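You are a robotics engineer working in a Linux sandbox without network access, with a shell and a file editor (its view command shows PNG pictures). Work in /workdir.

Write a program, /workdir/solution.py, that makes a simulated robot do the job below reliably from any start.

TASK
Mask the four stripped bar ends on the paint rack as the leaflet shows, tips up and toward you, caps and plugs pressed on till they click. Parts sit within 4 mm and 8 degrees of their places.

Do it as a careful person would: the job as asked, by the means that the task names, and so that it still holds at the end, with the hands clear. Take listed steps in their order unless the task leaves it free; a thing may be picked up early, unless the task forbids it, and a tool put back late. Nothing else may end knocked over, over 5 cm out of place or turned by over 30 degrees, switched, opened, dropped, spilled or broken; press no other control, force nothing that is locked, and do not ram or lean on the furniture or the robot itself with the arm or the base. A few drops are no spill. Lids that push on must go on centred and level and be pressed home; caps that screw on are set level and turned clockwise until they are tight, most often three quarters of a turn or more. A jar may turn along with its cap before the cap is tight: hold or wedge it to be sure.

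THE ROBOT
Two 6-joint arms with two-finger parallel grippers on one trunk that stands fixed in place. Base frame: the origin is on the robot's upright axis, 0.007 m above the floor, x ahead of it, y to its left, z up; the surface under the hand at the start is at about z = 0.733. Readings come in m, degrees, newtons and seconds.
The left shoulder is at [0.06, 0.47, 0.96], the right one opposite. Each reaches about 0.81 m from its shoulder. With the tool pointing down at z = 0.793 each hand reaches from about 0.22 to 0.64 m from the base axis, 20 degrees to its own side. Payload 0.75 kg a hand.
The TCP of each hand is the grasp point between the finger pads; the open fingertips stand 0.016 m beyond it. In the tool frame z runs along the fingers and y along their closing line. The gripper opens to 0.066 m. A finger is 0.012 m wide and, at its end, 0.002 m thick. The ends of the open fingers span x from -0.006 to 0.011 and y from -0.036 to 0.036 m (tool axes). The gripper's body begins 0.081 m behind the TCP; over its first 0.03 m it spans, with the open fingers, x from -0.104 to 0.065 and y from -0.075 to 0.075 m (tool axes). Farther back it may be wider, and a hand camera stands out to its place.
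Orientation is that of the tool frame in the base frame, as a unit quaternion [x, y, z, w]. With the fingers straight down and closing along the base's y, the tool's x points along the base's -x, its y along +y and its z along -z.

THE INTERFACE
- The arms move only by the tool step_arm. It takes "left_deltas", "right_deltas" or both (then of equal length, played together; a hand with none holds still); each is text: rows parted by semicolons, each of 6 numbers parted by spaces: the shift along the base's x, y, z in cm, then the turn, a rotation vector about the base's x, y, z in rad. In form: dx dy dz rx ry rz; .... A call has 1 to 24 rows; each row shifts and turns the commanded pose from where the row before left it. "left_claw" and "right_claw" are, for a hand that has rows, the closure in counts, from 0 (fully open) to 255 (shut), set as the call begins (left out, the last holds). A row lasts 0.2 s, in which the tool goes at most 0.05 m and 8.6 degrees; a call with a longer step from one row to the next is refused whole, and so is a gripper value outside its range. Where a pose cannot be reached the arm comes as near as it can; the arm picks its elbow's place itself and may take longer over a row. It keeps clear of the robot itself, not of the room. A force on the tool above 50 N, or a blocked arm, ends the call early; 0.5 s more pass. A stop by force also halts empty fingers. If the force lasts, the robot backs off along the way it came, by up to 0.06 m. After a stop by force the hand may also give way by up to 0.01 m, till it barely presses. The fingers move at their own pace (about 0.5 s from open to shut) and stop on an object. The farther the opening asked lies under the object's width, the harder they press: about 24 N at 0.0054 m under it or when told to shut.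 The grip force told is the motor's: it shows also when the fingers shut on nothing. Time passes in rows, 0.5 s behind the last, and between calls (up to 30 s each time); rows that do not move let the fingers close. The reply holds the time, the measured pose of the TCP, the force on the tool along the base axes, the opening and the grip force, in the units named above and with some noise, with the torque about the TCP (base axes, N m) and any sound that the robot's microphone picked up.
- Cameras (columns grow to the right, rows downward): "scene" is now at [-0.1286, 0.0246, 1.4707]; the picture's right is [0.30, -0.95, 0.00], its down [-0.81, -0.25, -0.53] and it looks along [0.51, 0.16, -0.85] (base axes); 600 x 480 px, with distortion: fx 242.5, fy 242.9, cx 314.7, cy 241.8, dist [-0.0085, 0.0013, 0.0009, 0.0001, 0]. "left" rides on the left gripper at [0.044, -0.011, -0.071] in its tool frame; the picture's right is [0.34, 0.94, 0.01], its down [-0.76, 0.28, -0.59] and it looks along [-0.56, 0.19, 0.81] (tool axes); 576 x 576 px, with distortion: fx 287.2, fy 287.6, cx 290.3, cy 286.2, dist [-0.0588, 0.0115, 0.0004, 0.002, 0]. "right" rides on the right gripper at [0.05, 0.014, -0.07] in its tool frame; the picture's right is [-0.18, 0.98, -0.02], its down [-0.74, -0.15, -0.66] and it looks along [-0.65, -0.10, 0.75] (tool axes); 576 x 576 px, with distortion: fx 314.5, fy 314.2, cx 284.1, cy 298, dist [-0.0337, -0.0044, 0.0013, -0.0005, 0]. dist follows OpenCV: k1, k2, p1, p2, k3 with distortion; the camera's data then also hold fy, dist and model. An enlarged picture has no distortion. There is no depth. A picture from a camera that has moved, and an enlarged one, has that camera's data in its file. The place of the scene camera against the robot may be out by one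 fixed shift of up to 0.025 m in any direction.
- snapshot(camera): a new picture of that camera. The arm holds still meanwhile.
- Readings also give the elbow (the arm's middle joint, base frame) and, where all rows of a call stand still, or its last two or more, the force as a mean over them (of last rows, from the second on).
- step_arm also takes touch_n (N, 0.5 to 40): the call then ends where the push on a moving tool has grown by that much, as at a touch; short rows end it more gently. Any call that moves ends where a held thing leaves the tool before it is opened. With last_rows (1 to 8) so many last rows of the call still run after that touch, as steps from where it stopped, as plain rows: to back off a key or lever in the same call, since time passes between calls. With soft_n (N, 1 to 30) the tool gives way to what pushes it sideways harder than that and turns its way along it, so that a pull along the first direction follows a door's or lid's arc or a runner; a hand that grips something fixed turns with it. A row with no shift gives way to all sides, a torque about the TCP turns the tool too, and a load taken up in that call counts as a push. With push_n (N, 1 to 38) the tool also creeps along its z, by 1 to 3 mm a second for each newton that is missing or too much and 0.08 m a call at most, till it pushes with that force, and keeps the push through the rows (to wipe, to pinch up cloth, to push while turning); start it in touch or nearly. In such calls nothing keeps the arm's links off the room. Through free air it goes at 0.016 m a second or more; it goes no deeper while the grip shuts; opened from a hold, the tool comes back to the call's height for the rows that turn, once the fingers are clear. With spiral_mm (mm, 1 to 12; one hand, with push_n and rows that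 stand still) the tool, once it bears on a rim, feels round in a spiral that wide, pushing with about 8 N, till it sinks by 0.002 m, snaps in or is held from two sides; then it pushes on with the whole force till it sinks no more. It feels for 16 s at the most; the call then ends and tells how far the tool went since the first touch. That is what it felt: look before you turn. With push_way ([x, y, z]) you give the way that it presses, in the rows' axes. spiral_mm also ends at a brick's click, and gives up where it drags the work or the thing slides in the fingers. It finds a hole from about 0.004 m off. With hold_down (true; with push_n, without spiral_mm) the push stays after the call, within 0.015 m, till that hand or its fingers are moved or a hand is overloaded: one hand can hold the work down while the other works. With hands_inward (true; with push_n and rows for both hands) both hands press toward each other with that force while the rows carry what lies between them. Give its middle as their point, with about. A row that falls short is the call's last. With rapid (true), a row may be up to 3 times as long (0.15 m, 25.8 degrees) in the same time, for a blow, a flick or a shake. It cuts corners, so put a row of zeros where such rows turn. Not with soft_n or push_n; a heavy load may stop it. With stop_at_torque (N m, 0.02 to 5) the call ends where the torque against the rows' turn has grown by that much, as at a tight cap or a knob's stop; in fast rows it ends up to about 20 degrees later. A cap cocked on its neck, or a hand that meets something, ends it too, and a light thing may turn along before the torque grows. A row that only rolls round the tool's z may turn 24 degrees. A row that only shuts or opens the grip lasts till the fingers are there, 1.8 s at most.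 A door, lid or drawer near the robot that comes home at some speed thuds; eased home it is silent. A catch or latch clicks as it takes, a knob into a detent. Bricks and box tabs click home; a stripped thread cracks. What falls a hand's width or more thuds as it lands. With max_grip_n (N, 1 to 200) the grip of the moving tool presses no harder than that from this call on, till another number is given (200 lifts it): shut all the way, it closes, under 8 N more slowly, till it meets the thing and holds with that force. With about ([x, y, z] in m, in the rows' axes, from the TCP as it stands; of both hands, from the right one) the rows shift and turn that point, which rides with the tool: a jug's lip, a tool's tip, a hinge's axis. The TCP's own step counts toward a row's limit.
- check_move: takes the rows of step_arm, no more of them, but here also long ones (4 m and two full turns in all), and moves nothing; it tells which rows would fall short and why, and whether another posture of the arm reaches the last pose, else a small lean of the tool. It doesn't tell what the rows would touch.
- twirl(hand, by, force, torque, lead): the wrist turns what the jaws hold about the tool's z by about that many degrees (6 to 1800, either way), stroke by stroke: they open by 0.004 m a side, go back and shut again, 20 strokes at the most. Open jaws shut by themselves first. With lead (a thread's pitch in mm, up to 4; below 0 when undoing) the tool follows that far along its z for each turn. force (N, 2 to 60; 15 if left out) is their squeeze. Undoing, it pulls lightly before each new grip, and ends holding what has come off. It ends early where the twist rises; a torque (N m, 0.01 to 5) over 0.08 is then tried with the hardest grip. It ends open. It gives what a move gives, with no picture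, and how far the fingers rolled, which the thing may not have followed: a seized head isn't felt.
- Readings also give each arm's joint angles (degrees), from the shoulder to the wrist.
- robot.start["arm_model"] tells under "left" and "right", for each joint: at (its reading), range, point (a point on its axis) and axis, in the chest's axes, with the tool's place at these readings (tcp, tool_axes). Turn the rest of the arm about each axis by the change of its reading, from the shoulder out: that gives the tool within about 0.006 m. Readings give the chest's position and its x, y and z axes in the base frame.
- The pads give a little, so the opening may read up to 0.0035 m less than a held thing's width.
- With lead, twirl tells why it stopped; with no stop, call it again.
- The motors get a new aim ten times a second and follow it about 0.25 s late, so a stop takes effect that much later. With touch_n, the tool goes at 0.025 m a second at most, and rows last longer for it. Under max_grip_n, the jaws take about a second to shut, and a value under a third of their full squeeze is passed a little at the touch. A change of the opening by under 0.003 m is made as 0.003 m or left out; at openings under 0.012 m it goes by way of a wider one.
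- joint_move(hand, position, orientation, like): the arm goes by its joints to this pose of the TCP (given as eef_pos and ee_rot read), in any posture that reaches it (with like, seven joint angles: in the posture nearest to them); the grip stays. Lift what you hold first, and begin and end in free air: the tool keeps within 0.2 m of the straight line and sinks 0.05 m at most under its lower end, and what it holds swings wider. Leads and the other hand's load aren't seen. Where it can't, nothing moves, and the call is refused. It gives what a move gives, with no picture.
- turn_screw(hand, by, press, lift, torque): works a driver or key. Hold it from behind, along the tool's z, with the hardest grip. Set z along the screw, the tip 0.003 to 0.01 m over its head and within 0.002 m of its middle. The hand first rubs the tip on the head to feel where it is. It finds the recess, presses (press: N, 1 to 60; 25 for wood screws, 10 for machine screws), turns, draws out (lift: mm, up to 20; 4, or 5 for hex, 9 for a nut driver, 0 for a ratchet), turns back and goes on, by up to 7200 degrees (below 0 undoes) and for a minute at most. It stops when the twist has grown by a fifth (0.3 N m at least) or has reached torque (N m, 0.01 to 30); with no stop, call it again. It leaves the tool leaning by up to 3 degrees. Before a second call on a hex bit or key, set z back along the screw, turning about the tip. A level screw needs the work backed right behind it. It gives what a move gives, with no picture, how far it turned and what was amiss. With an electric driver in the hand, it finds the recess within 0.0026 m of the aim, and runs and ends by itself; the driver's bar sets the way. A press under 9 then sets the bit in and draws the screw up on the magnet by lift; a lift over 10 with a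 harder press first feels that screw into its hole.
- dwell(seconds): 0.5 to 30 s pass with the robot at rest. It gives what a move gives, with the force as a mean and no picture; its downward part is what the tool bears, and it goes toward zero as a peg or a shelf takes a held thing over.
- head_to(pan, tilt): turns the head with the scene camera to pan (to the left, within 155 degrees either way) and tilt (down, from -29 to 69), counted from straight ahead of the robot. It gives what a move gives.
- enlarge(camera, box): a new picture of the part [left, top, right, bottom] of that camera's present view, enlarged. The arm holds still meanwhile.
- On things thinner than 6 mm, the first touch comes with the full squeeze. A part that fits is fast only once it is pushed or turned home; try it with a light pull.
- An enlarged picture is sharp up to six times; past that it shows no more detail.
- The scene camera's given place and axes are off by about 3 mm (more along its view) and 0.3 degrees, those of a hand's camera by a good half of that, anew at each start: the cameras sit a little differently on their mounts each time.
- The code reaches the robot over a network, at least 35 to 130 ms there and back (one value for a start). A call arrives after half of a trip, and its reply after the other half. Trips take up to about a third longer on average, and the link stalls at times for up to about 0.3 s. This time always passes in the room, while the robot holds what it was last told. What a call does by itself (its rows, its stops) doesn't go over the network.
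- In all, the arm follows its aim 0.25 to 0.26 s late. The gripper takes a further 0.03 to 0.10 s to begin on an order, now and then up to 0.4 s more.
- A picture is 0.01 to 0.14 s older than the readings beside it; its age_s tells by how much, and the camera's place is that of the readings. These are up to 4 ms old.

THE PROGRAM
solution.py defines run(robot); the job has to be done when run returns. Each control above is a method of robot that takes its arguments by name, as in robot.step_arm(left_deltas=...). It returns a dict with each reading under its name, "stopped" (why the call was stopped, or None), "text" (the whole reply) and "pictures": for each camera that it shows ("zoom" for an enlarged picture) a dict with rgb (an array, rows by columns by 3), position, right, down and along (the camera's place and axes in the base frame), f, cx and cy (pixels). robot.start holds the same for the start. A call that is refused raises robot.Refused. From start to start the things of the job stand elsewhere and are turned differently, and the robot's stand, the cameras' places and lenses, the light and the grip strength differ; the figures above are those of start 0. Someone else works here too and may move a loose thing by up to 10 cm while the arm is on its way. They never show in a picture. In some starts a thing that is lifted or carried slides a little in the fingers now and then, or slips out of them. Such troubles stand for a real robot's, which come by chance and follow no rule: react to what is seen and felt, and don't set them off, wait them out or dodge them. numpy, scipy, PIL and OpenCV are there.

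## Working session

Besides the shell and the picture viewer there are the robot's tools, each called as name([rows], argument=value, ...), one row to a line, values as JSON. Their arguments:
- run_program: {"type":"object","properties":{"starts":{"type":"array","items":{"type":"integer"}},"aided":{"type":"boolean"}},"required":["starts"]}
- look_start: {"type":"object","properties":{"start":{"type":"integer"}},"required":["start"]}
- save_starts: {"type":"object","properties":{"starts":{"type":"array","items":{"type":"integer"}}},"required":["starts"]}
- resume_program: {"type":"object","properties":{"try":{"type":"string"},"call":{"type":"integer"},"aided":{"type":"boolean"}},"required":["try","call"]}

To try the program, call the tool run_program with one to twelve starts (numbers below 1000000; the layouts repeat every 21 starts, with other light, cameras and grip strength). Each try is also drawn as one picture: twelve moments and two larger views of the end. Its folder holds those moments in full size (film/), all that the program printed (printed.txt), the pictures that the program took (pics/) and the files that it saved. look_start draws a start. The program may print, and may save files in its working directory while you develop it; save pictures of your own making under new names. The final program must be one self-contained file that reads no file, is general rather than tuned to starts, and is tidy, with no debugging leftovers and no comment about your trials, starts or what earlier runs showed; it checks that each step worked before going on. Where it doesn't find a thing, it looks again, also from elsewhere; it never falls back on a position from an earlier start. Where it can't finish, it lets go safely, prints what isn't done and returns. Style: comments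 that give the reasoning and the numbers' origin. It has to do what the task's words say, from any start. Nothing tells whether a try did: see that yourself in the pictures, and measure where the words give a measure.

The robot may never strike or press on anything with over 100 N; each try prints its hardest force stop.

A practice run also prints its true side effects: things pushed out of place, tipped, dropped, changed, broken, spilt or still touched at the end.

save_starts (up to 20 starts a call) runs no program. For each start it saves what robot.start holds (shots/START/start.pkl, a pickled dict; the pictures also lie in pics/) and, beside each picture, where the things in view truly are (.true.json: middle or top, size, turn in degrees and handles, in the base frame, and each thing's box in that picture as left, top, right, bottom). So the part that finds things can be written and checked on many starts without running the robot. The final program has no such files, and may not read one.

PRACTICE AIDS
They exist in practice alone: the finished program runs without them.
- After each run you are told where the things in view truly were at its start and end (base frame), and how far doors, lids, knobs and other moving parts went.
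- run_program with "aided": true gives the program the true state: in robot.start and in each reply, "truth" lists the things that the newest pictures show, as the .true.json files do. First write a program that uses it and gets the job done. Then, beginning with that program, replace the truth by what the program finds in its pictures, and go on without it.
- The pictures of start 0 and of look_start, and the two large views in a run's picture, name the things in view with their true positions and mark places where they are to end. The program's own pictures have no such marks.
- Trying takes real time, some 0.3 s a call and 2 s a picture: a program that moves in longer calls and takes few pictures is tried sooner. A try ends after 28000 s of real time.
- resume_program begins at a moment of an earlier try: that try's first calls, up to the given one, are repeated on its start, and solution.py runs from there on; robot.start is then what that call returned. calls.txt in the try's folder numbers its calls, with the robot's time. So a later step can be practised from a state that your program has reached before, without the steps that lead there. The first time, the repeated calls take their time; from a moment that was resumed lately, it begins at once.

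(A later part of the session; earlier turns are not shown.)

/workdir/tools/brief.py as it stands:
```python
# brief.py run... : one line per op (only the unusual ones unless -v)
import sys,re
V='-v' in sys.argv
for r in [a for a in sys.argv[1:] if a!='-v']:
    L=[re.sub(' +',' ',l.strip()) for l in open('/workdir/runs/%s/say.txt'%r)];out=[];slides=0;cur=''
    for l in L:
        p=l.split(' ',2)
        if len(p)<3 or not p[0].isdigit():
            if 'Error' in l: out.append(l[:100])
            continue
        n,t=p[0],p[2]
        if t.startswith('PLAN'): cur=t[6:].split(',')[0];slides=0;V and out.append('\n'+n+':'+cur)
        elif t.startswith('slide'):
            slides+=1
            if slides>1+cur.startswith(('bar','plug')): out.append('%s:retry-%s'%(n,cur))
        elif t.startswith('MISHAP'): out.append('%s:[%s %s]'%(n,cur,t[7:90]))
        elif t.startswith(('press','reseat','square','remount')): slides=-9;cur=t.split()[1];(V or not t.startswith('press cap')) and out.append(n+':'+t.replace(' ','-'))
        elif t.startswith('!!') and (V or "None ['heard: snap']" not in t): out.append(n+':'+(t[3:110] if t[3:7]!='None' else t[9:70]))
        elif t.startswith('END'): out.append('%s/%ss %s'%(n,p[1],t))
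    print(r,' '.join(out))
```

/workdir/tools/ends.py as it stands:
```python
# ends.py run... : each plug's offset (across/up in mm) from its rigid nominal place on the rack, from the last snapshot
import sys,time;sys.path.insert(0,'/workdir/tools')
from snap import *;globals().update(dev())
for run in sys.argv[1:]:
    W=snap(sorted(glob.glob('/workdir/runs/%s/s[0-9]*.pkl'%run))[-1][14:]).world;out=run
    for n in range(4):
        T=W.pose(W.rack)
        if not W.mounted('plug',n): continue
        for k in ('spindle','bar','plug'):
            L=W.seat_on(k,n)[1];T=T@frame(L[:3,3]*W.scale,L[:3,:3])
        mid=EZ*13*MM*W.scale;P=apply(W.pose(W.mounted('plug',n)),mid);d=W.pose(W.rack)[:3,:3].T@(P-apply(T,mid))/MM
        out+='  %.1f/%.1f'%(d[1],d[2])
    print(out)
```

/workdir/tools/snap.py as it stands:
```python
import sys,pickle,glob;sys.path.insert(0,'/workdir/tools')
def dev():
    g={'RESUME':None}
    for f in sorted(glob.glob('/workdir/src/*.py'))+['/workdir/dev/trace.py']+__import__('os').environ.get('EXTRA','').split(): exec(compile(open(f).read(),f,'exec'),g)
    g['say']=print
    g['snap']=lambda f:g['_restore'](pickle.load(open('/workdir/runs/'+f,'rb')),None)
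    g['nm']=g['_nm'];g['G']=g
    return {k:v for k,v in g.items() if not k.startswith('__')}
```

run_program(starts=[452,458,457,460,453,455,450,441,442,444,445,456])

```text
start 452: the program ran to its end; ended at 1361 s after 874 calls; force stops 0; side effects: none; picture: runs/042_start452/film.png
truly, at the start (base frame, m): wooden spindle middle [0.385, 0.057, 0.783], turned -126.0 degrees; masking collar middle [0.474, -0.265, 0.753], turned -121.0 degrees; stripped bar end middle [0.366, -0.192, 0.769], turned 105.0 degrees; wooden spindle middle [0.321, 0.078, 0.783], turned -34.0 degrees; masking collar middle [0.443, -0.131, 0.753], turned -145.0 degrees; stripped bar end middle [0.522, 0.092, 0.769], turned -176.0 degrees; wooden spindle middle [0.56, -0.167, 0.783], turned -77.0 degrees; masking collar middle [0.43, -0.008, 0.753], turned 125.0 degrees; stripped bar end middle [0.587, -0.259, 0.769], turned 175.0 degrees; wooden spindle middle [0.515, -0.086, 0.783], turned -155.0 degrees; masking collar middle [0.491, 0.005, 0.753], turned 18.0 degrees; stripped bar end middle [0.601, -0.328, 0.769], turned -178.0 degrees; masking cap middle [0.375, 0.161, 0.756], turned 8.0 degrees; masking plug middle [0.474, 0.146, 0.766], turned -164.0 degrees; masking cap middle [0.303, 0.229, 0.756], turned 167.0 degrees; masking plug middle [0.515, 0.159, 0.766], turned -54.0 degrees
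truly, at the end (base frame, m): wooden spindle middle [0.605, -0.042, 0.8], turned -172.0 degrees; masking collar middle [0.595, 0.015, 0.799], turned -112.0 degrees; stripped bar end middle [0.564, -0.05, 0.821], turned -170.0 degrees; wooden spindle middle [0.595, 0.015, 0.8], turned 25.0 degrees; masking collar middle [0.604, -0.042, 0.798], turned 128.0 degrees; stripped bar end middle [0.554, 0.008, 0.821], turned -170.0 degrees; wooden spindle middle [0.624, -0.157, 0.8], turned -80.0 degrees; masking collar middle [0.614, -0.1, 0.799], turned 145.0 degrees; stripped bar end middle [0.573, -0.107, 0.82], turned -171.0 degrees; wooden spindle middle [0.614, -0.1, 0.8], turned -142.0 degrees; masking collar middle [0.624, -0.157, 0.799], turned -16.0 degrees; stripped bar end middle [0.583, -0.164, 0.82], turned -171.0 degrees; masking cap middle [0.604, -0.043, 0.833], turned -15.0 degrees; masking plug middle [0.514, -0.175, 0.833], turned -33.0 degrees; masking cap middle [0.593, 0.015, 0.833], turned 75.0 degrees; masking plug middle [0.484, -0.004, 0.834], turned -2.0 degrees
All four bar ends are masked.

start 458: the program ran to its end; ended at 1473 s after 928 calls; force stops 0; side effects: none; picture: runs/042_start458/film.png
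truly, at the start (base frame, m): wooden spindle middle [0.275, 0.259, 0.778], turned 8.0 degrees; masking collar middle [0.388, 0.069, 0.748], turned 15.0 degrees; stripped bar end middle [0.357, -0.008, 0.764], turned 105.0 degrees; wooden spindle middle [0.44, 0.033, 0.778], turned 178.0 degrees; masking collar middle [0.425, 0.173, 0.748], turned -114.0 degrees; stripped bar end middle [0.465, 0.313, 0.764], turned 18.0 degrees; wooden spindle middle [0.436, -0.124, 0.778], turned -108.0 degrees; masking collar middle [0.478, -0.178, 0.748], turned -95.0 degrees; stripped bar end middle [0.606, -0.087, 0.764], turned -152.0 degrees; wooden spindle middle [0.554, -0.225, 0.778], turned 71.0 degrees; masking collar middle [0.554, -0.054, 0.748], turned -166.0 degrees; stripped bar end middle [0.587, -0.146, 0.764], turned -160.0 degrees; masking cap middle [0.252, 0.355, 0.751], turned 137.0 degrees; masking plug middle [0.568, 0.293, 0.761], turned -165.0 degrees; masking cap middle [0.347, 0.266, 0.751], turned -41.0 degrees; masking plug middle [0.528, 0.273, 0.761], turned -175.0 degrees
truly, at the end (base frame, m): masking collar middle [0.586, 0.112, 0.795], turned 81.0 degrees; stripped bar end middle [0.544, 0.102, 0.819], turned -167.0 degrees; wooden spindle middle [0.586, 0.112, 0.796], turned -167.0 degrees; masking collar middle [0.572, 0.171, 0.795], turned -115.0 degrees; stripped bar end middle [0.531, 0.162, 0.819], turned -169.0 degrees; stripped bar end middle [0.57, -0.015, 0.819], turned -167.0 degrees; stripped bar end middle [0.557, 0.044, 0.819], turned -169.0 degrees; masking cap middle [0.598, 0.052, 0.831], turned 2.0 degrees; masking plug middle [0.499, -0.03, 0.834], turned -70.0 degrees; masking cap middle [0.572, 0.171, 0.831], turned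 -96.0 degrees; masking plug middle [0.459, 0.147, 0.834], turned 58.0 degrees; masking cap middle [0.611, -0.006, 0.831], turned -109.0 degrees; masking plug middle [0.486, 0.029, 0.834], turned 179.0 degrees; masking cap middle [0.585, 0.112, 0.831], turned -20.0 degrees; masking plug middle [0.473, 0.085, 0.834], turned -8.0 degrees; jig spigot middle [0.23, 0.454, 0.773], turned -77.0 degrees
Setback: the bar doesn't show on its seat
Setback: a pose is out of the right arm's reach
All four bar ends are masked.

start 457: the program ran to its end; ended at 1208 s after 781 calls; force stops 0; side effects: none; picture: runs/042_start457/film.png
truly, at the start (base frame, m): wooden spindle middle [0.399, 0.188, 0.78], turned -155.0 degrees; masking collar middle [0.334, 0.406, 0.75], turned -172.0 degrees; stripped bar end middle [0.469, 0.35, 0.766], turned -171.0 degrees; wooden spindle middle [0.463, 0.13, 0.78], turned -29.0 degrees; masking collar middle [0.369, 0.312, 0.75], turned 154.0 degrees; stripped bar end middle [0.508, 0.289, 0.766], turned -168.0 degrees; wooden spindle middle [0.386, -0.215, 0.78], turned -112.0 degrees; masking collar middle [0.378, 0.104, 0.75], turned 57.0 degrees; stripped bar end middle [0.3, 0.033, 0.766], turned -85.0 degrees; wooden spindle middle [0.593, -0.197, 0.78], turned 131.0 degrees; masking collar middle [0.415, -0.128, 0.75], turned -14.0 degrees; stripped bar end middle [0.557, -0.144, 0.766], turned 169.0 degrees; masking cap middle [0.264, 0.303, 0.753], turned 144.0 degrees; masking plug middle [0.586, -0.047, 0.763], turned -178.0 degrees; masking cap middle [0.242, 0.352, 0.753], turned 141.0 degrees; masking plug middle [0.542, -0.044, 0.763], turned -154.0 degrees
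truly, at the end (base frame, m): wooden spindle middle [0.551, 0.209, 0.798], turned -145.0 degrees; masking collar middle [0.552, 0.209, 0.796], turned 128.0 degrees; stripped bar end middle [0.509, 0.204, 0.819], turned -173.0 degrees; wooden spindle middle [0.558, 0.149, 0.798], turned -23.0 degrees; masking collar middle [0.572, 0.031, 0.796], turned 123.0 degrees; stripped bar end middle [0.516, 0.145, 0.82], turned -174.0 degrees; masking collar middle [0.558, 0.149, 0.796], turned 70.0 degrees; stripped bar end middle [0.523, 0.085, 0.82], turned -173.0 degrees; stripped bar end middle [0.53, 0.026, 0.82], turned -174.0 degrees; masking cap middle [0.558, 0.149, 0.832], turned -140.0 degrees; masking plug middle [0.451, 0.077, 0.835], turned 137.0 degrees; masking cap middle [0.571, 0.031, 0.832], turned -91.0 degrees; masking plug middle [0.458, 0.019, 0.835], turned -28.0 degrees; masking cap middle [0.565, 0.09, 0.832], turned -137.0 degrees; masking plug middle [0.444, 0.137, 0.835], turned 152.0 degrees; masking cap middle [0.55, 0.209, 0.832], turned 16.0 degrees
Setback: the fingers missed the collar
All four bar ends are masked.

start 460: the program ran to its end; ended at 1331 s after 855 calls; force stops 0; side effects: none; picture: runs/042_start460/film.png
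truly, at the start (base frame, m): wooden spindle middle [0.269, 0.189, 0.774], turned 2.0 degrees; masking collar middle [0.298, 0.3, 0.743], turned -157.0 degrees; stripped bar end middle [0.471, 0.369, 0.759], turned -167.0 degrees; wooden spindle middle [0.348, 0.31, 0.774], turned -75.0 degrees; masking collar middle [0.251, 0.371, 0.743], turned 81.0 degrees; stripped bar end middle [0.477, 0.28, 0.759], turned 172.0 degrees; wooden spindle middle [0.379, -0.167, 0.774], turned -180.0 degrees; masking collar middle [0.465, 0.142, 0.743], turned -47.0 degrees; stripped bar end middle [0.546, -0.038, 0.759], turned -165.0 degrees; wooden spindle middle [0.478, 0.07, 0.774], turned 83.0 degrees; masking collar middle [0.448, 0.222, 0.743], turned -27.0 degrees; stripped bar end middle [0.546, -0.125, 0.759], turned -166.0 degrees; masking cap middle [0.315, 0.233, 0.746], turned 130.0 degrees; masking plug middle [0.286, 0.112, 0.757], turned 84.0 degrees; masking cap middle [0.411, 0.147, 0.746], turned 55.0 degrees; masking plug middle [0.286, 0.066, 0.757], turned 71.0 degrees
truly, at the end (base frame, m): masking collar middle [0.526, 0.225, 0.791], turned -150.0 degrees; stripped bar end middle [0.483, 0.217, 0.816], turned -171.0 degrees; wooden spindle middle [0.526, 0.225, 0.793], turned -72.0 degrees; masking collar middle [0.558, 0.041, 0.791], turned -135.0 degrees; stripped bar end middle [0.493, 0.156, 0.816], turned -171.0 degrees; masking collar middle [0.547, 0.102, 0.791], turned -58.0 degrees; stripped bar end middle [0.504, 0.095, 0.816], turned -170.0 degrees; masking collar middle [0.537, 0.163, 0.791], turned -26.0 degrees; stripped bar end middle [0.515, 0.034, 0.816], turned -170.0 degrees; masking cap middle [0.536, 0.163, 0.828], turned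 99.0 degrees; masking plug middle [0.409, 0.205, 0.831], turned -37.0 degrees; masking cap middle [0.525, 0.225, 0.828], turned 70.0 degrees; masking plug middle [0.419, 0.145, 0.831], turned -50.0 degrees; masking cap middle [0.547, 0.102, 0.828], turned -170.0 degrees; masking plug middle [0.43, 0.082, 0.831], turned 141.0 degrees; masking cap middle [0.557, 0.041, 0.828], turned 86.0 degrees
Setback: the fingers missed the collar
All four bar ends are masked.

start 453: the program ran to its end; ended at 1393 s after 891 calls; force stops 0; side effects: none; picture: runs/042_start453/film.png
truly, at the start (base frame, m): wooden spindle middle [0.378, -0.105, 0.777], turned -45.0 degrees; masking collar middle [0.429, 0.146, 0.744], turned 171.0 degrees; stripped bar end middle [0.56, 0.16, 0.762], turned 168.0 degrees; wooden spindle middle [0.51, -0.133, 0.777], turned 168.0 degrees; masking collar middle [0.442, -0.014, 0.744], turned 80.0 degrees; stripped bar end middle [0.558, 0.084, 0.762], turned -179.0 degrees; wooden spindle middle [0.465, -0.159, 0.777], turned -57.0 degrees; masking collar middle [0.362, 0.094, 0.744], turned 122.0 degrees; stripped bar end middle [0.523, -0.262, 0.762], turned 163.0 degrees; wooden spindle middle [0.325, -0.327, 0.777], turned 155.0 degrees; masking collar middle [0.414, 0.052, 0.744], turned -25.0 degrees; stripped bar end middle [0.306, -0.033, 0.762], turned -102.0 degrees; masking cap middle [0.445, 0.198, 0.748], turned -111.0 degrees; masking plug middle [0.546, -0.368, 0.759], turned 28.0 degrees; masking cap middle [0.534, -0.011, 0.748], turned 138.0 degrees; masking plug middle [0.501, -0.349, 0.759], turned 148.0 degrees
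truly, at the end (base frame, m): wooden spindle middle [0.598, -0.013, 0.797], turned -82.0 degrees; masking collar middle [0.598, -0.013, 0.795], turned 153.0 degrees; stripped bar end middle [0.552, -0.006, 0.821], turned 171.0 degrees; masking collar middle [0.565, -0.206, 0.795], turned 46.0 degrees; stripped bar end middle [0.541, -0.069, 0.821], turned 171.0 degrees; wooden spindle middle [0.587, -0.077, 0.797], turned -91.0 degrees; masking collar middle [0.588, -0.077, 0.795], turned 79.0 degrees; stripped bar end middle [0.53, -0.134, 0.821], turned 170.0 degrees; masking collar middle [0.576, -0.141, 0.795], turned -37.0 degrees; stripped bar end middle [0.519, -0.199, 0.821], turned 171.0 degrees; masking cap middle [0.598, -0.013, 0.834], turned -144.0 degrees; masking plug middle [0.441, -0.186, 0.837], turned -132.0 degrees; masking cap middle [0.587, -0.077, 0.834], turned 135.0 degrees; masking plug middle [0.452, -0.121, 0.837], turned -76.0 degrees; masking cap middle [0.575, -0.142, 0.834], turned -146.0 degrees; masking plug middle [0.474, 0.007, 0.837], turned 79.0 degrees
All four bar ends are masked.

start 455: the program ran to its end; ended at 1264 s after 827 calls; force stops 1, the hardest at 50 N; side effects: none; picture: runs/042_start455/film.png
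truly, at the start (base frame, m): wooden spindle middle [0.289, 0.323, 0.772], turned -142.0 degrees; masking collar middle [0.417, -0.128, 0.741], turned 62.0 degrees; stripped bar end middle [0.506, 0.365, 0.757], turned -169.0 degrees; wooden spindle middle [0.376, 0.201, 0.772], turned -48.0 degrees; masking collar middle [0.479, 0.113, 0.741], turned -99.0 degrees; stripped bar end middle [0.528, 0.287, 0.757], turned 175.0 degrees; wooden spindle middle [0.376, 0.323, 0.772], turned -159.0 degrees; masking collar middle [0.433, 0.192, 0.741], turned -146.0 degrees; stripped bar end middle [0.334, 0.05, 0.757], turned -81.0 degrees; wooden spindle middle [0.42, -0.244, 0.772], turned -25.0 degrees; masking collar middle [0.534, -0.017, 0.741], turned -25.0 degrees; stripped bar end middle [0.623, -0.146, 0.757], turned -176.0 degrees; masking cap middle [0.476, 0.216, 0.745], turned -153.0 degrees; masking plug middle [0.66, -0.083, 0.755], turned 31.0 degrees; masking cap middle [0.474, 0.065, 0.745], turned -101.0 degrees; masking plug middle [0.615, -0.088, 0.755], turned -104.0 degrees
truly, at the end (base frame, m): wooden spindle middle [0.612, 0.076, 0.79], turned 113.0 degrees; masking collar middle [0.625, 0.016, 0.789], turned 70.0 degrees; stripped bar end middle [0.57, 0.066, 0.813], turned -168.0 degrees; wooden spindle middle [0.588, 0.195, 0.79], turned -61.0 degrees; masking collar middle [0.6, 0.135, 0.789], turned -69.0 degrees; stripped bar end middle [0.545, 0.187, 0.813], turned -169.0 degrees; wooden spindle middle [0.6, 0.135, 0.79], turned 141.0 degrees; masking collar middle [0.588, 0.195, 0.789], turned -167.0 degrees; stripped bar end middle [0.558, 0.126, 0.813], turned -168.0 degrees; wooden spindle middle [0.625, 0.016, 0.79], turned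 -13.0 degrees; masking collar middle [0.612, 0.075, 0.789], turned -9.0 degrees; stripped bar end middle [0.582, 0.006, 0.813], turned -166.0 degrees; masking cap middle [0.587, 0.195, 0.825], turned -129.0 degrees; masking plug middle [0.473, 0.172, 0.828], turned -52.0 degrees; masking cap middle [0.612, 0.075, 0.825], turned -68.0 degrees; masking plug middle [0.498, 0.051, 0.828], turned -116.0 degrees
All four bar ends are masked.

start 450: the program ran to its end; ended at 1277 s after 829 calls; force stops 0; side effects: none; picture: runs/042_start450/film.png
truly, at the start (base frame, m): wooden spindle middle [0.422, 0.294, 0.776], turned 132.0 degrees; masking collar middle [0.702, 0.25, 0.745], turned -99.0 degrees; stripped bar end middle [0.56, 0.276, 0.761], turned 157.0 degrees; wooden spindle middle [0.43, 0.131, 0.776], turned 147.0 degrees; masking collar middle [0.518, 0.077, 0.745], turned -67.0 degrees; stripped bar end middle [0.49, -0.151, 0.761], turned 171.0 degrees; wooden spindle middle [0.504, -0.096, 0.776], turned 162.0 degrees; masking collar middle [0.453, 0.042, 0.745], turned 162.0 degrees; stripped bar end middle [0.328, 0.184, 0.761], turned -90.0 degrees; wooden spindle middle [0.365, -0.01, 0.776], turned -173.0 degrees; masking collar middle [0.277, -0.008, 0.745], turned -15.0 degrees; stripped bar end middle [0.512, -0.215, 0.761], turned 169.0 degrees; masking cap middle [0.422, -0.036, 0.748], turned 180.0 degrees; masking plug middle [0.616, 0.15, 0.758], turned 72.0 degrees; masking cap middle [0.633, 0.045, 0.748], turned 21.0 degrees; masking plug middle [0.575, 0.17, 0.758], turned -72.0 degrees
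truly, at the end (base frame, m): wooden spindle middle [0.579, 0.04, 0.793], turned 36.0 degrees; masking collar middle [0.58, 0.039, 0.792], turned -100.0 degrees; stripped bar end middle [0.547, 0.107, 0.816], turned 171.0 degrees; wooden spindle middle [0.589, 0.1, 0.793], turned -164.0 degrees; masking collar middle [0.589, 0.099, 0.792], turned -55.0 degrees; stripped bar end middle [0.517, -0.074, 0.816], turned 170.0 degrees; wooden spindle middle [0.57, -0.021, 0.793], turned 119.0 degrees; masking collar middle [0.57, -0.021, 0.792], turned 117.0 degrees; stripped bar end middle [0.537, 0.047, 0.816], turned 171.0 degrees; wooden spindle middle [0.56, -0.081, 0.793], turned 171.0 degrees; masking collar middle [0.56, -0.081, 0.792], turned -73.0 degrees; stripped bar end middle [0.527, -0.013, 0.816], turned 170.0 degrees; masking cap middle [0.559, -0.081, 0.828], turned -143.0 degrees; masking plug middle [0.464, 0.059, 0.831], turned 106.0 degrees; masking cap middle [0.588, 0.1, 0.828], turned 86.0 degrees; masking plug middle [0.474, 0.118, 0.831], turned -57.0 degrees
Setback: the fingers missed the cap
Setback: the fingers missed the cap
Setback: the fingers missed the cap
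All four bar ends are masked.

start 441: the program ran to its end; ended at 1297 s after 849 calls; force stops 0; side effects: none; picture: runs/042_start441/film.png
truly, at the start (base frame, m): wooden spindle middle [0.478, 0.197, 0.77], turned -17.0 degrees; masking collar middle [0.247, 0.393, 0.738], turned 27.0 degrees; stripped bar end middle [0.471, 0.433, 0.755], turned -172.0 degrees; wooden spindle middle [0.535, 0.506, 0.77], turned -45.0 degrees; masking collar middle [0.309, -0.102, 0.738], turned -66.0 degrees; stripped bar end middle [0.479, 0.366, 0.755], turned -163.0 degrees; wooden spindle middle [0.462, 0.096, 0.77], turned 179.0 degrees; masking collar middle [0.421, 0.221, 0.738], turned 52.0 degrees; stripped bar end middle [0.318, 0.243, 0.755], turned -107.0 degrees; wooden spindle middle [0.34, -0.053, 0.77], turned -74.0 degrees; masking collar middle [0.396, -0.133, 0.738], turned -38.0 degrees; stripped bar end middle [0.52, -0.068, 0.755], turned 174.0 degrees; masking cap middle [0.273, 0.47, 0.741], turned 168.0 degrees; masking plug middle [0.576, 0.023, 0.752], turned -91.0 degrees; masking cap middle [0.289, -0.011, 0.741], turned 15.0 degrees; masking plug middle [0.53, 0.012, 0.752], turned 173.0 degrees
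truly, at the end (base frame, m): wooden spindle middle [0.555, 0.151, 0.789], turned -8.0 degrees; masking collar middle [0.537, 0.276, 0.787], turned 10.0 degrees; stripped bar end middle [0.501, 0.207, 0.812], turned -172.0 degrees; wooden spindle middle [0.537, 0.276, 0.789], turned -63.0 degrees; stripped bar end middle [0.511, 0.144, 0.812], turned -171.0 degrees; wooden spindle middle [0.546, 0.214, 0.789], turned -172.0 degrees; masking collar middle [0.546, 0.213, 0.787], turned 53.0 degrees; stripped bar end middle [0.492, 0.269, 0.812], turned -172.0 degrees; stripped bar end middle [0.52, 0.081, 0.812], turned -171.0 degrees; masking cap middle [0.536, 0.276, 0.825], turned -174.0 degrees; masking plug middle [0.416, 0.257, 0.828], turned -60.0 degrees; masking cap middle [0.554, 0.151, 0.825], turned 47.0 degrees; masking plug middle [0.444, 0.069, 0.828], turned 123.0 degrees; masking cap middle [0.564, 0.088, 0.825], turned -26.0 degrees; masking plug middle [0.435, 0.133, 0.828], turned -8.0 degrees; masking cap middle [0.545, 0.214, 0.825], turned 174.0 degrees
Setback: the left arm was stopped in row 5 (left hand): the held thing left the tool; the commanded pose is now the measured one
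All four bar ends are masked.

start 442: the program ran to its end; ended at 1253 s after 775 calls; force stops 0; side effects: none; picture: runs/042_start442/film.png
truly, at the start (base frame, m): wooden spindle middle [0.621, 0.413, 0.775], turned -107.0 degrees; masking collar middle [0.493, 0.056, 0.745], turned 154.0 degrees; stripped bar end middle [0.471, 0.345, 0.761], turned 175.0 degrees; wooden spindle middle [0.474, 0.199, 0.775], turned -11.0 degrees; masking collar middle [0.369, -0.151, 0.745], turned -90.0 degrees; stripped bar end middle [0.276, 0.138, 0.761], turned -95.0 degrees; wooden spindle middle [0.416, -0.242, 0.775], turned -38.0 degrees; masking collar middle [0.323, -0.2, 0.745], turned -65.0 degrees; stripped bar end middle [0.499, 0.275, 0.761], turned 17.0 degrees; wooden spindle middle [0.348, 0.136, 0.775], turned 141.0 degrees; masking collar middle [0.406, 0.092, 0.745], turned -89.0 degrees; stripped bar end middle [0.537, -0.049, 0.761], turned -8.0 degrees; masking cap middle [0.359, 0.265, 0.749], turned 95.0 degrees; masking plug middle [0.578, -0.117, 0.758], turned -131.0 degrees; masking cap middle [0.296, 0.358, 0.749], turned 90.0 degrees; masking plug middle [0.536, -0.127, 0.758], turned -36.0 degrees
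truly, at the end (base frame, m): wooden spindle middle [0.563, 0.084, 0.792], turned -162.0 degrees; masking collar middle [0.557, 0.141, 0.791], turned 164.0 degrees; stripped bar end middle [0.516, 0.137, 0.813], turned -174.0 degrees; wooden spindle middle [0.557, 0.142, 0.792], turned -3.0 degrees; stripped bar end middle [0.521, 0.081, 0.813], turned -175.0 degrees; stripped bar end middle [0.511, 0.197, 0.814], turned -175.0 degrees; wooden spindle middle [0.552, 0.2, 0.792], turned 162.0 degrees; masking collar middle [0.552, 0.2, 0.791], turned -42.0 degrees; stripped bar end middle [0.526, 0.023, 0.813], turned -175.0 degrees; masking cap middle [0.567, 0.026, 0.825], turned 50.0 degrees; masking plug middle [0.441, 0.191, 0.828], turned 125.0 degrees; masking cap middle [0.551, 0.2, 0.825], turned -1.0 degrees; masking plug middle [0.456, 0.018, 0.828], turned 104.0 degrees; masking cap middle [0.557, 0.141, 0.825], turned -43.0 degrees; masking plug middle [0.451, 0.076, 0.828], turned -66.0 degrees; masking cap middle [0.562, 0.084, 0.825], turned 27.0 degrees
Setback: the collar isn't where it was
All four bar ends are masked.

start 444: the program ran to its end; ended at 1165 s after 752 calls; force stops 1, the hardest at 50 N; side effects: none; picture: runs/042_start444/film.png
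truly, at the start (base frame, m): wooden spindle middle [0.352, 0.179, 0.784], turned -127.0 degrees; masking collar middle [0.418, -0.23, 0.754], turned 101.0 degrees; stripped bar end middle [0.593, 0.113, 0.769], turned 178.0 degrees; wooden spindle middle [0.496, -0.209, 0.784], turned 159.0 degrees; masking collar middle [0.495, -0.028, 0.754], turned -85.0 degrees; stripped bar end middle [0.584, 0.037, 0.769], turned 164.0 degrees; wooden spindle middle [0.449, -0.447, 0.784], turned 128.0 degrees; masking collar middle [0.361, -0.317, 0.754], turned -163.0 degrees; stripped bar end middle [0.508, -0.291, 0.769], turned -171.0 degrees; wooden spindle middle [0.405, -0.054, 0.784], turned 26.0 degrees; masking collar middle [0.393, 0.136, 0.754], turned 161.0 degrees; stripped bar end middle [0.491, -0.363, 0.769], turned 164.0 degrees; masking cap middle [0.418, 0.229, 0.757], turned 86.0 degrees; masking plug middle [0.345, -0.026, 0.767], turned -173.0 degrees; masking cap middle [0.524, 0.165, 0.757], turned 59.0 degrees; masking plug middle [0.339, -0.069, 0.767], turned 142.0 degrees
truly, at the end (base frame, m): wooden spindle middle [0.606, -0.034, 0.801], turned -115.0 degrees; masking collar middle [0.581, -0.206, 0.799], turned 139.0 degrees; stripped bar end middle [0.565, -0.027, 0.822], turned 172.0 degrees; stripped bar end middle [0.557, -0.086, 0.822], turned 173.0 degrees; stripped bar end middle [0.54, -0.2, 0.822], turned 172.0 degrees; wooden spindle middle [0.59, -0.149, 0.801], turned 13.0 degrees; masking collar middle [0.606, -0.033, 0.799], turned 146.0 degrees; stripped bar end middle [0.549, -0.143, 0.822], turned 172.0 degrees; masking cap middle [0.589, -0.149, 0.834], turned 54.0 degrees; masking plug middle [0.496, -0.017, 0.837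], turned -75.0 degrees; masking cap middle [0.605, -0.033, 0.834], turned -29.0 degrees; masking plug middle [0.479, -0.134, 0.836], turned -101.0 degrees; masking cap middle [0.581, -0.206, 0.834], turned 136.0 degrees; masking plug middle [0.487, -0.077, 0.836], turned -93.0 degrees; masking cap middle [0.597, -0.091, 0.834], turned -108.0 degrees; masking plug middle [0.471, -0.191, 0.836], turned 152.0 degrees
All four bar ends are masked.

start 445: the program ran to its end; ended at 1302 s after 802 calls; force stops 0; side effects: none; picture: runs/042_start445/film.png
truly, at the start (base frame, m): wooden spindle middle [0.466, 0.162, 0.776], turned -73.0 degrees; masking collar middle [0.412, -0.039, 0.746], turned -91.0 degrees; stripped bar end middle [0.576, 0.122, 0.762], turned 152.0 degrees; wooden spindle middle [0.402, 0.171, 0.776], turned 76.0 degrees; masking collar middle [0.48, -0.042, 0.746], turned -133.0 degrees; stripped bar end middle [0.563, 0.028, 0.762], turned 155.0 degrees; wooden spindle middle [0.427, -0.416, 0.776], turned -24.0 degrees; masking collar middle [0.438, -0.229, 0.746], turned 1.0 degrees; stripped bar end middle [0.492, -0.294, 0.762], turned 180.0 degrees; wooden spindle middle [0.426, -0.184, 0.776], turned 21.0 degrees; masking collar middle [0.407, -0.142, 0.746], turned -55.0 degrees; stripped bar end middle [0.472, -0.375, 0.762], turned 166.0 degrees; masking cap middle [0.472, -0.118, 0.749], turned 96.0 degrees; masking plug middle [0.354, 0.044, 0.759], turned 128.0 degrees; masking cap middle [0.314, -0.299, 0.749], turned 33.0 degrees; masking plug middle [0.338, 0.002, 0.759], turned -89.0 degrees
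truly, at the end (base frame, m): wooden spindle middle [0.588, -0.115, 0.794], turned -117.0 degrees; masking collar middle [0.588, -0.114, 0.793], turned -137.0 degrees; stripped bar end middle [0.546, -0.107, 0.817], turned 170.0 degrees; wooden spindle middle [0.599, -0.055, 0.794], turned 83.0 degrees; masking collar middle [0.599, -0.055, 0.793], turned -109.0 degrees; stripped bar end middle [0.557, -0.047, 0.817], turned 169.0 degrees; wooden spindle middle [0.566, -0.233, 0.794], turned -6.0 degrees; masking collar middle [0.565, -0.233, 0.793], turned -17.0 degrees; stripped bar end middle [0.534, -0.166, 0.817], turned 170.0 degrees; wooden spindle middle [0.577, -0.174, 0.794], turned 29.0 degrees; masking collar middle [0.577, -0.174, 0.793], turned -52.0 degrees; stripped bar end middle [0.523, -0.225, 0.817], turned 169.0 degrees; masking cap middle [0.587, -0.114, 0.829], turned 102.0 degrees; masking plug middle [0.452, -0.211, 0.832], turned -116.0 degrees; masking cap middle [0.576, -0.174, 0.829], turned 137.0 degrees; masking plug middle [0.474, -0.093, 0.832], turned 34.0 degrees
Setback: the fingers missed the cap
All four bar ends are masked.

start 456: the program ran to its end; ended at 1130 s after 755 calls; force stops 0; side effects: none; picture: runs/042_start456/film.png
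truly, at the start (base frame, m): wooden spindle middle [0.342, 0.248, 0.773], turned 53.0 degrees; masking collar middle [0.408, 0.066, 0.743], turned -173.0 degrees; stripped bar end middle [0.489, 0.233, 0.759], turned 171.0 degrees; wooden spindle middle [0.389, 0.159, 0.773], turned -169.0 degrees; masking collar middle [0.274, 0.294, 0.743], turned -83.0 degrees; stripped bar end middle [0.492, 0.16, 0.759], turned -155.0 degrees; wooden spindle middle [0.467, -0.011, 0.773], turned 79.0 degrees; masking collar middle [0.303, -0.283, 0.743], turned -169.0 degrees; stripped bar end middle [0.557, -0.184, 0.759], turned -168.0 degrees; wooden spindle middle [0.627, -0.328, 0.773], turned 18.0 degrees; masking collar middle [0.459, -0.082, 0.743], turned 68.0 degrees; stripped bar end middle [0.567, -0.242, 0.759], turned -168.0 degrees; masking cap middle [0.371, 0.117, 0.747], turned 30.0 degrees; masking plug middle [0.325, -0.047, 0.757], turned 166.0 degrees; masking cap middle [0.309, 0.12, 0.747], turned 69.0 degrees; masking plug middle [0.335, -0.088, 0.757], turned 110.0 degrees
truly, at the end (base frame, m): wooden spindle middle [0.566, 0.031, 0.79], turned 5.0 degrees; masking collar middle [0.579, -0.083, 0.789], turned 159.0 degrees; stripped bar end middle [0.518, 0.085, 0.811], turned -175.0 degrees; wooden spindle middle [0.559, 0.089, 0.79], turned -129.0 degrees; masking collar middle [0.559, 0.089, 0.789], turned 153.0 degrees; stripped bar end middle [0.525, 0.027, 0.811], turned -174.0 degrees; wooden spindle middle [0.572, -0.026, 0.79], turned 86.0 degrees; masking collar middle [0.572, -0.026, 0.789], turned -53.0 degrees; stripped bar end middle [0.532, -0.031, 0.811], turned -172.0 degrees; wooden spindle middle [0.579, -0.083, 0.79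], turned 16.0 degrees; stripped bar end middle [0.539, -0.089, 0.811], turned -172.0 degrees; masking cap middle [0.558, 0.089, 0.823], turned 5.0 degrees; masking plug middle [0.448, 0.078, 0.826], turned 65.0 degrees; masking cap middle [0.565, 0.031, 0.823], turned 111.0 degrees; masking plug middle [0.455, 0.019, 0.825], turned -106.0 degrees; masking cap middle [0.572, -0.026, 0.823], turned 25.0 degrees
All four bar ends are masked.
```

```bash
cd /workdir && export OMP_NUM_THREADS=1; timeout 100 python tools/ends.py $(ls runs | grep ^042_) ; for r in $(ls runs | grep ^042_); do echo $r $(grep -h 'MISHAP\|TIGHT' runs/$r/say.txt | awk '{$2="";print}' | cut -c1-50 | tr '\n' ';'); done
```

```text
042_start441  -1.9/-3.5  -0.3/-3.1  0.5/-2.9  -2.0/-3.9
042_start442  2.1/-3.6  2.0/-3.4  -2.0/-3.3  1.8/-2.6
042_start444  -0.8/-4.2  -1.7/-3.3  -1.7/-4.2  0.4/-3.1
042_start445  0.3/-4.3  -1.5/-3.2  -0.3/-3.4  1.7/-3.4
042_start450  0.8/-4.2  1.4/-3.6  1.1/-3.2  -0.0/-4.2
042_start452  0.5/-5.4  -0.3/-5.5  -0.6/-3.7  -0.4/-4.9
042_start453  -1.2/-3.4  -1.0/-3.9  0.4/-3.7  -1.3/-3.5
042_start455  -3.1/-3.9  -1.4/-3.2  -0.7/-3.5  0.4/-3.1
042_start456  -1.2/-3.7  -0.9/-3.0  0.2/-4.5  2.1/-3.4
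042_start457  1.3/-2.6  -0.1/-2.6  0.7/-3.0  -0.6/-4.3
042_start458  1.4/-3.4  1.0/-3.1  -1.5/-3.6  1.6/-3.4
042_start460  1.1/-3.8  0.1/-4.6  1.7/-3.6  1.2/-3.6
042_start441 305 MISHAP the left arm was stopped in row 5 (lef;
042_start442 112 !! TIGHT 15.2 clutter 45;155 MISHAP the collar isn't where it was;
042_start444 102 !! TIGHT 19.4 clutter 46;
042_start445 495 MISHAP the fingers missed the cap;
042_start450 43 MISHAP the fingers missed the cap;504 MISHAP the fingers missed the cap;567 MISHAP the fingers missed the cap;
042_start452
042_start453 259 !! TIGHT 4.8 clutter 43;
042_start455
042_start456
042_start457 120 !! TIGHT 18.8 clutter 115;233 MISHAP the fingers missed the collar;
042_start458 346 MISHAP the bar doesn't show on its seat;366 !! TIGHT 0.5 clutter 0;383 !! TIGHT 18.2 clutter 28;510 MISHAP a pose is out of the right arm's reach;
042_start460 245 MISHAP the fingers missed the collar;
```

View /workdir/tmp/v.png

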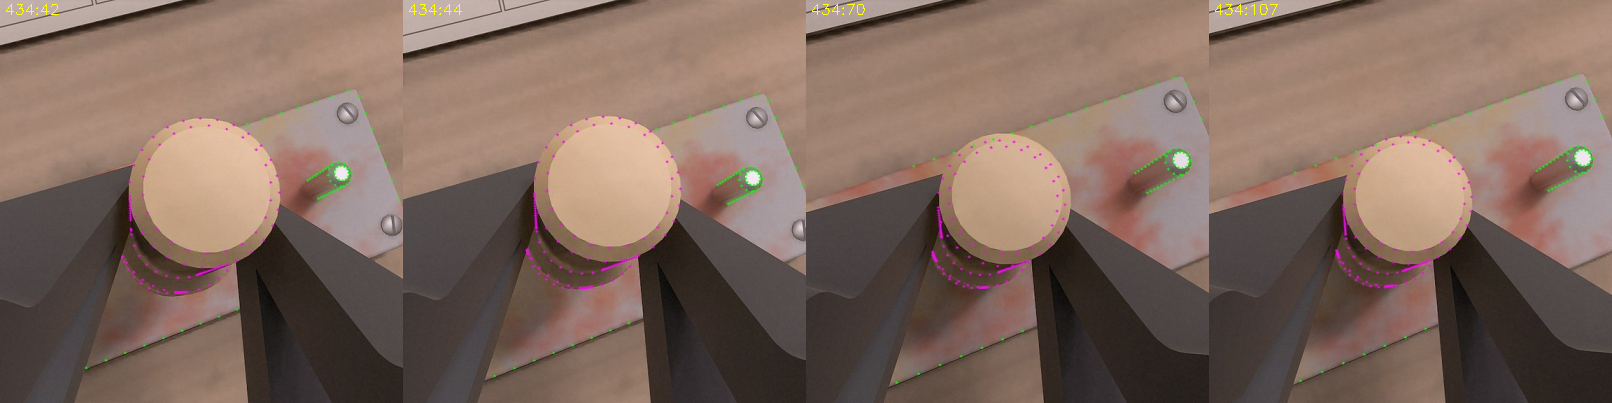

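```bash
cd /workdir && export OMP_NUM_THREADS=1 && cat tools/ends.py; timeout 100 python tools/ends.py $(ls runs | grep '^041_\|^028_'); python tools/brief.py -v 042_start452 | tail -12 | cut -c1-260
```

```text
# ends.py run... : each plug's offset (across/up in mm) from its rigid nominal place on the rack, from the last snapshot
import sys,time;sys.path.insert(0,'/workdir/tools')
from snap import *;globals().update(dev())
for run in sys.argv[1:]:
    W=snap(sorted(glob.glob('/workdir/runs/%s/s[0-9]*.pkl'%run))[-1][14:]).world;out=run
    for n in range(4):
        T=W.pose(W.rack)
        if not W.mounted('plug',n): continue
        for k in ('spindle','bar','plug'):
            L=W.seat_on(k,n)[1];T=T@frame(L[:3,3]*W.scale,L[:3,:3])
        mid=EZ*13*MM*W.scale;P=apply(W.pose(W.mounted('plug',n)),mid);d=W.pose(W.rack)[:3,:3].T@(P-apply(T,mid))/MM
        out+='  %.1f/%.1f'%(d[1],d[2])
    print(out)
028_start230  -0.4/-3.6  -1.1/-3.4  3.1/-2.8  1.0/-4.0
028_start231  -1.6/-2.9  -0.1/-2.9  1.5/-2.6  -1.4/-3.5
028_start232  -0.7/-3.7  2.1/-3.4  -0.2/-3.4  0.9/-3.2
028_start233  -0.4/-3.0  -1.9/-2.9  2.3/-2.5  0.9/-2.3
028_start234  -0.5/-3.8  0.7/-3.6  -2.8/-3.1  -3.2/-3.6
028_start235  -2.5/-4.1  -2.6/-4.1  0.4/-2.8  -0.3/-4.1
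028_start236  -2.7/-3.2  -3.5/-3.0  3.1/-3.1  -0.9/-2.2
028_start237  -2.7/-3.5  1.1/-2.8  -0.7/-5.0  -3.2/-3.3
028_start238  -1.9/-3.6  0.5/-3.4  1.5/-3.4  2.5/-3.5
028_start239  0.1/-3.2  -2.5/-5.6  -2.3/-3.1  -0.0/-3.2
041_start429  1.4/-4.2  -0.2/-3.2  2.3/-3.6  1.0/-3.4
041_start430  0.0/-3.7  -1.0/-2.7  0.1/-3.7  0.7/-3.3
041_start431  0.9/-2.7  -0.4/-3.4  -2.1/-3.9  -0.2/-4.0
041_start432  -0.8/-3.7  -0.4/-3.8  -0.2/-3.8  2.0/-3.6
041_start433  -1.6/-3.6  0.1/-3.6  0.1/-4.2  0.7/-2.9
041_start434  0.5/-3.5  -2.5/-3.9  1.2/-5.8  -1.5/-3.4
041_start435  1.2/-3.3  -1.2/-2.7  1.5/-4.1  -3.2/-3.4
041_start436  0.5/-3.5  -1.5/-3.9  0.3/-3.7  -1.2/-2.8
041_start437  -0.9/-3.7  1.1/-2.9  0.9/-3.5  0.6/-3.6
041_start438  -0.1/-3.6  0.6/-4.0  2.8/-4.1  1.1/-4.1
041_start439  0.9/-3.5  5.3/-3.7  0.9/-3.4  1.0/-3.5
041_start440  -1.3/-3.7  -1.1/-3.4  0.1/-3.7  0.9/-3.8
403:bar0 
439:bar3 
477:cap0 499:press-cap0 513:'heard: snap'] 
516:cap3 541:press-cap3 558:'heard: snap'] 
561:cap1 590:press-cap1 600:'heard: snap'] 
603:cap2 629:press-cap2 642:'heard: snap'] 
652:plug3 681:stopped in row 2 (left hand): the arm was blocked; the commanded pose is now the measured one ['stopped in  685:reseat-plug3 700:'heard: snap'] 
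704:plug1 730:'heard: pop'] 732:'heard: snap'] 733:'heard: snap'] 
736:plug0 
753:plug0 778:'heard: snap, pop'] 780:'heard: snap'] 
782:plug2 
798:plug2 821:'heard: snap'] 833:square-bar0 854:square-bar1 874/1360.2s END cpu 90 real 1321
```

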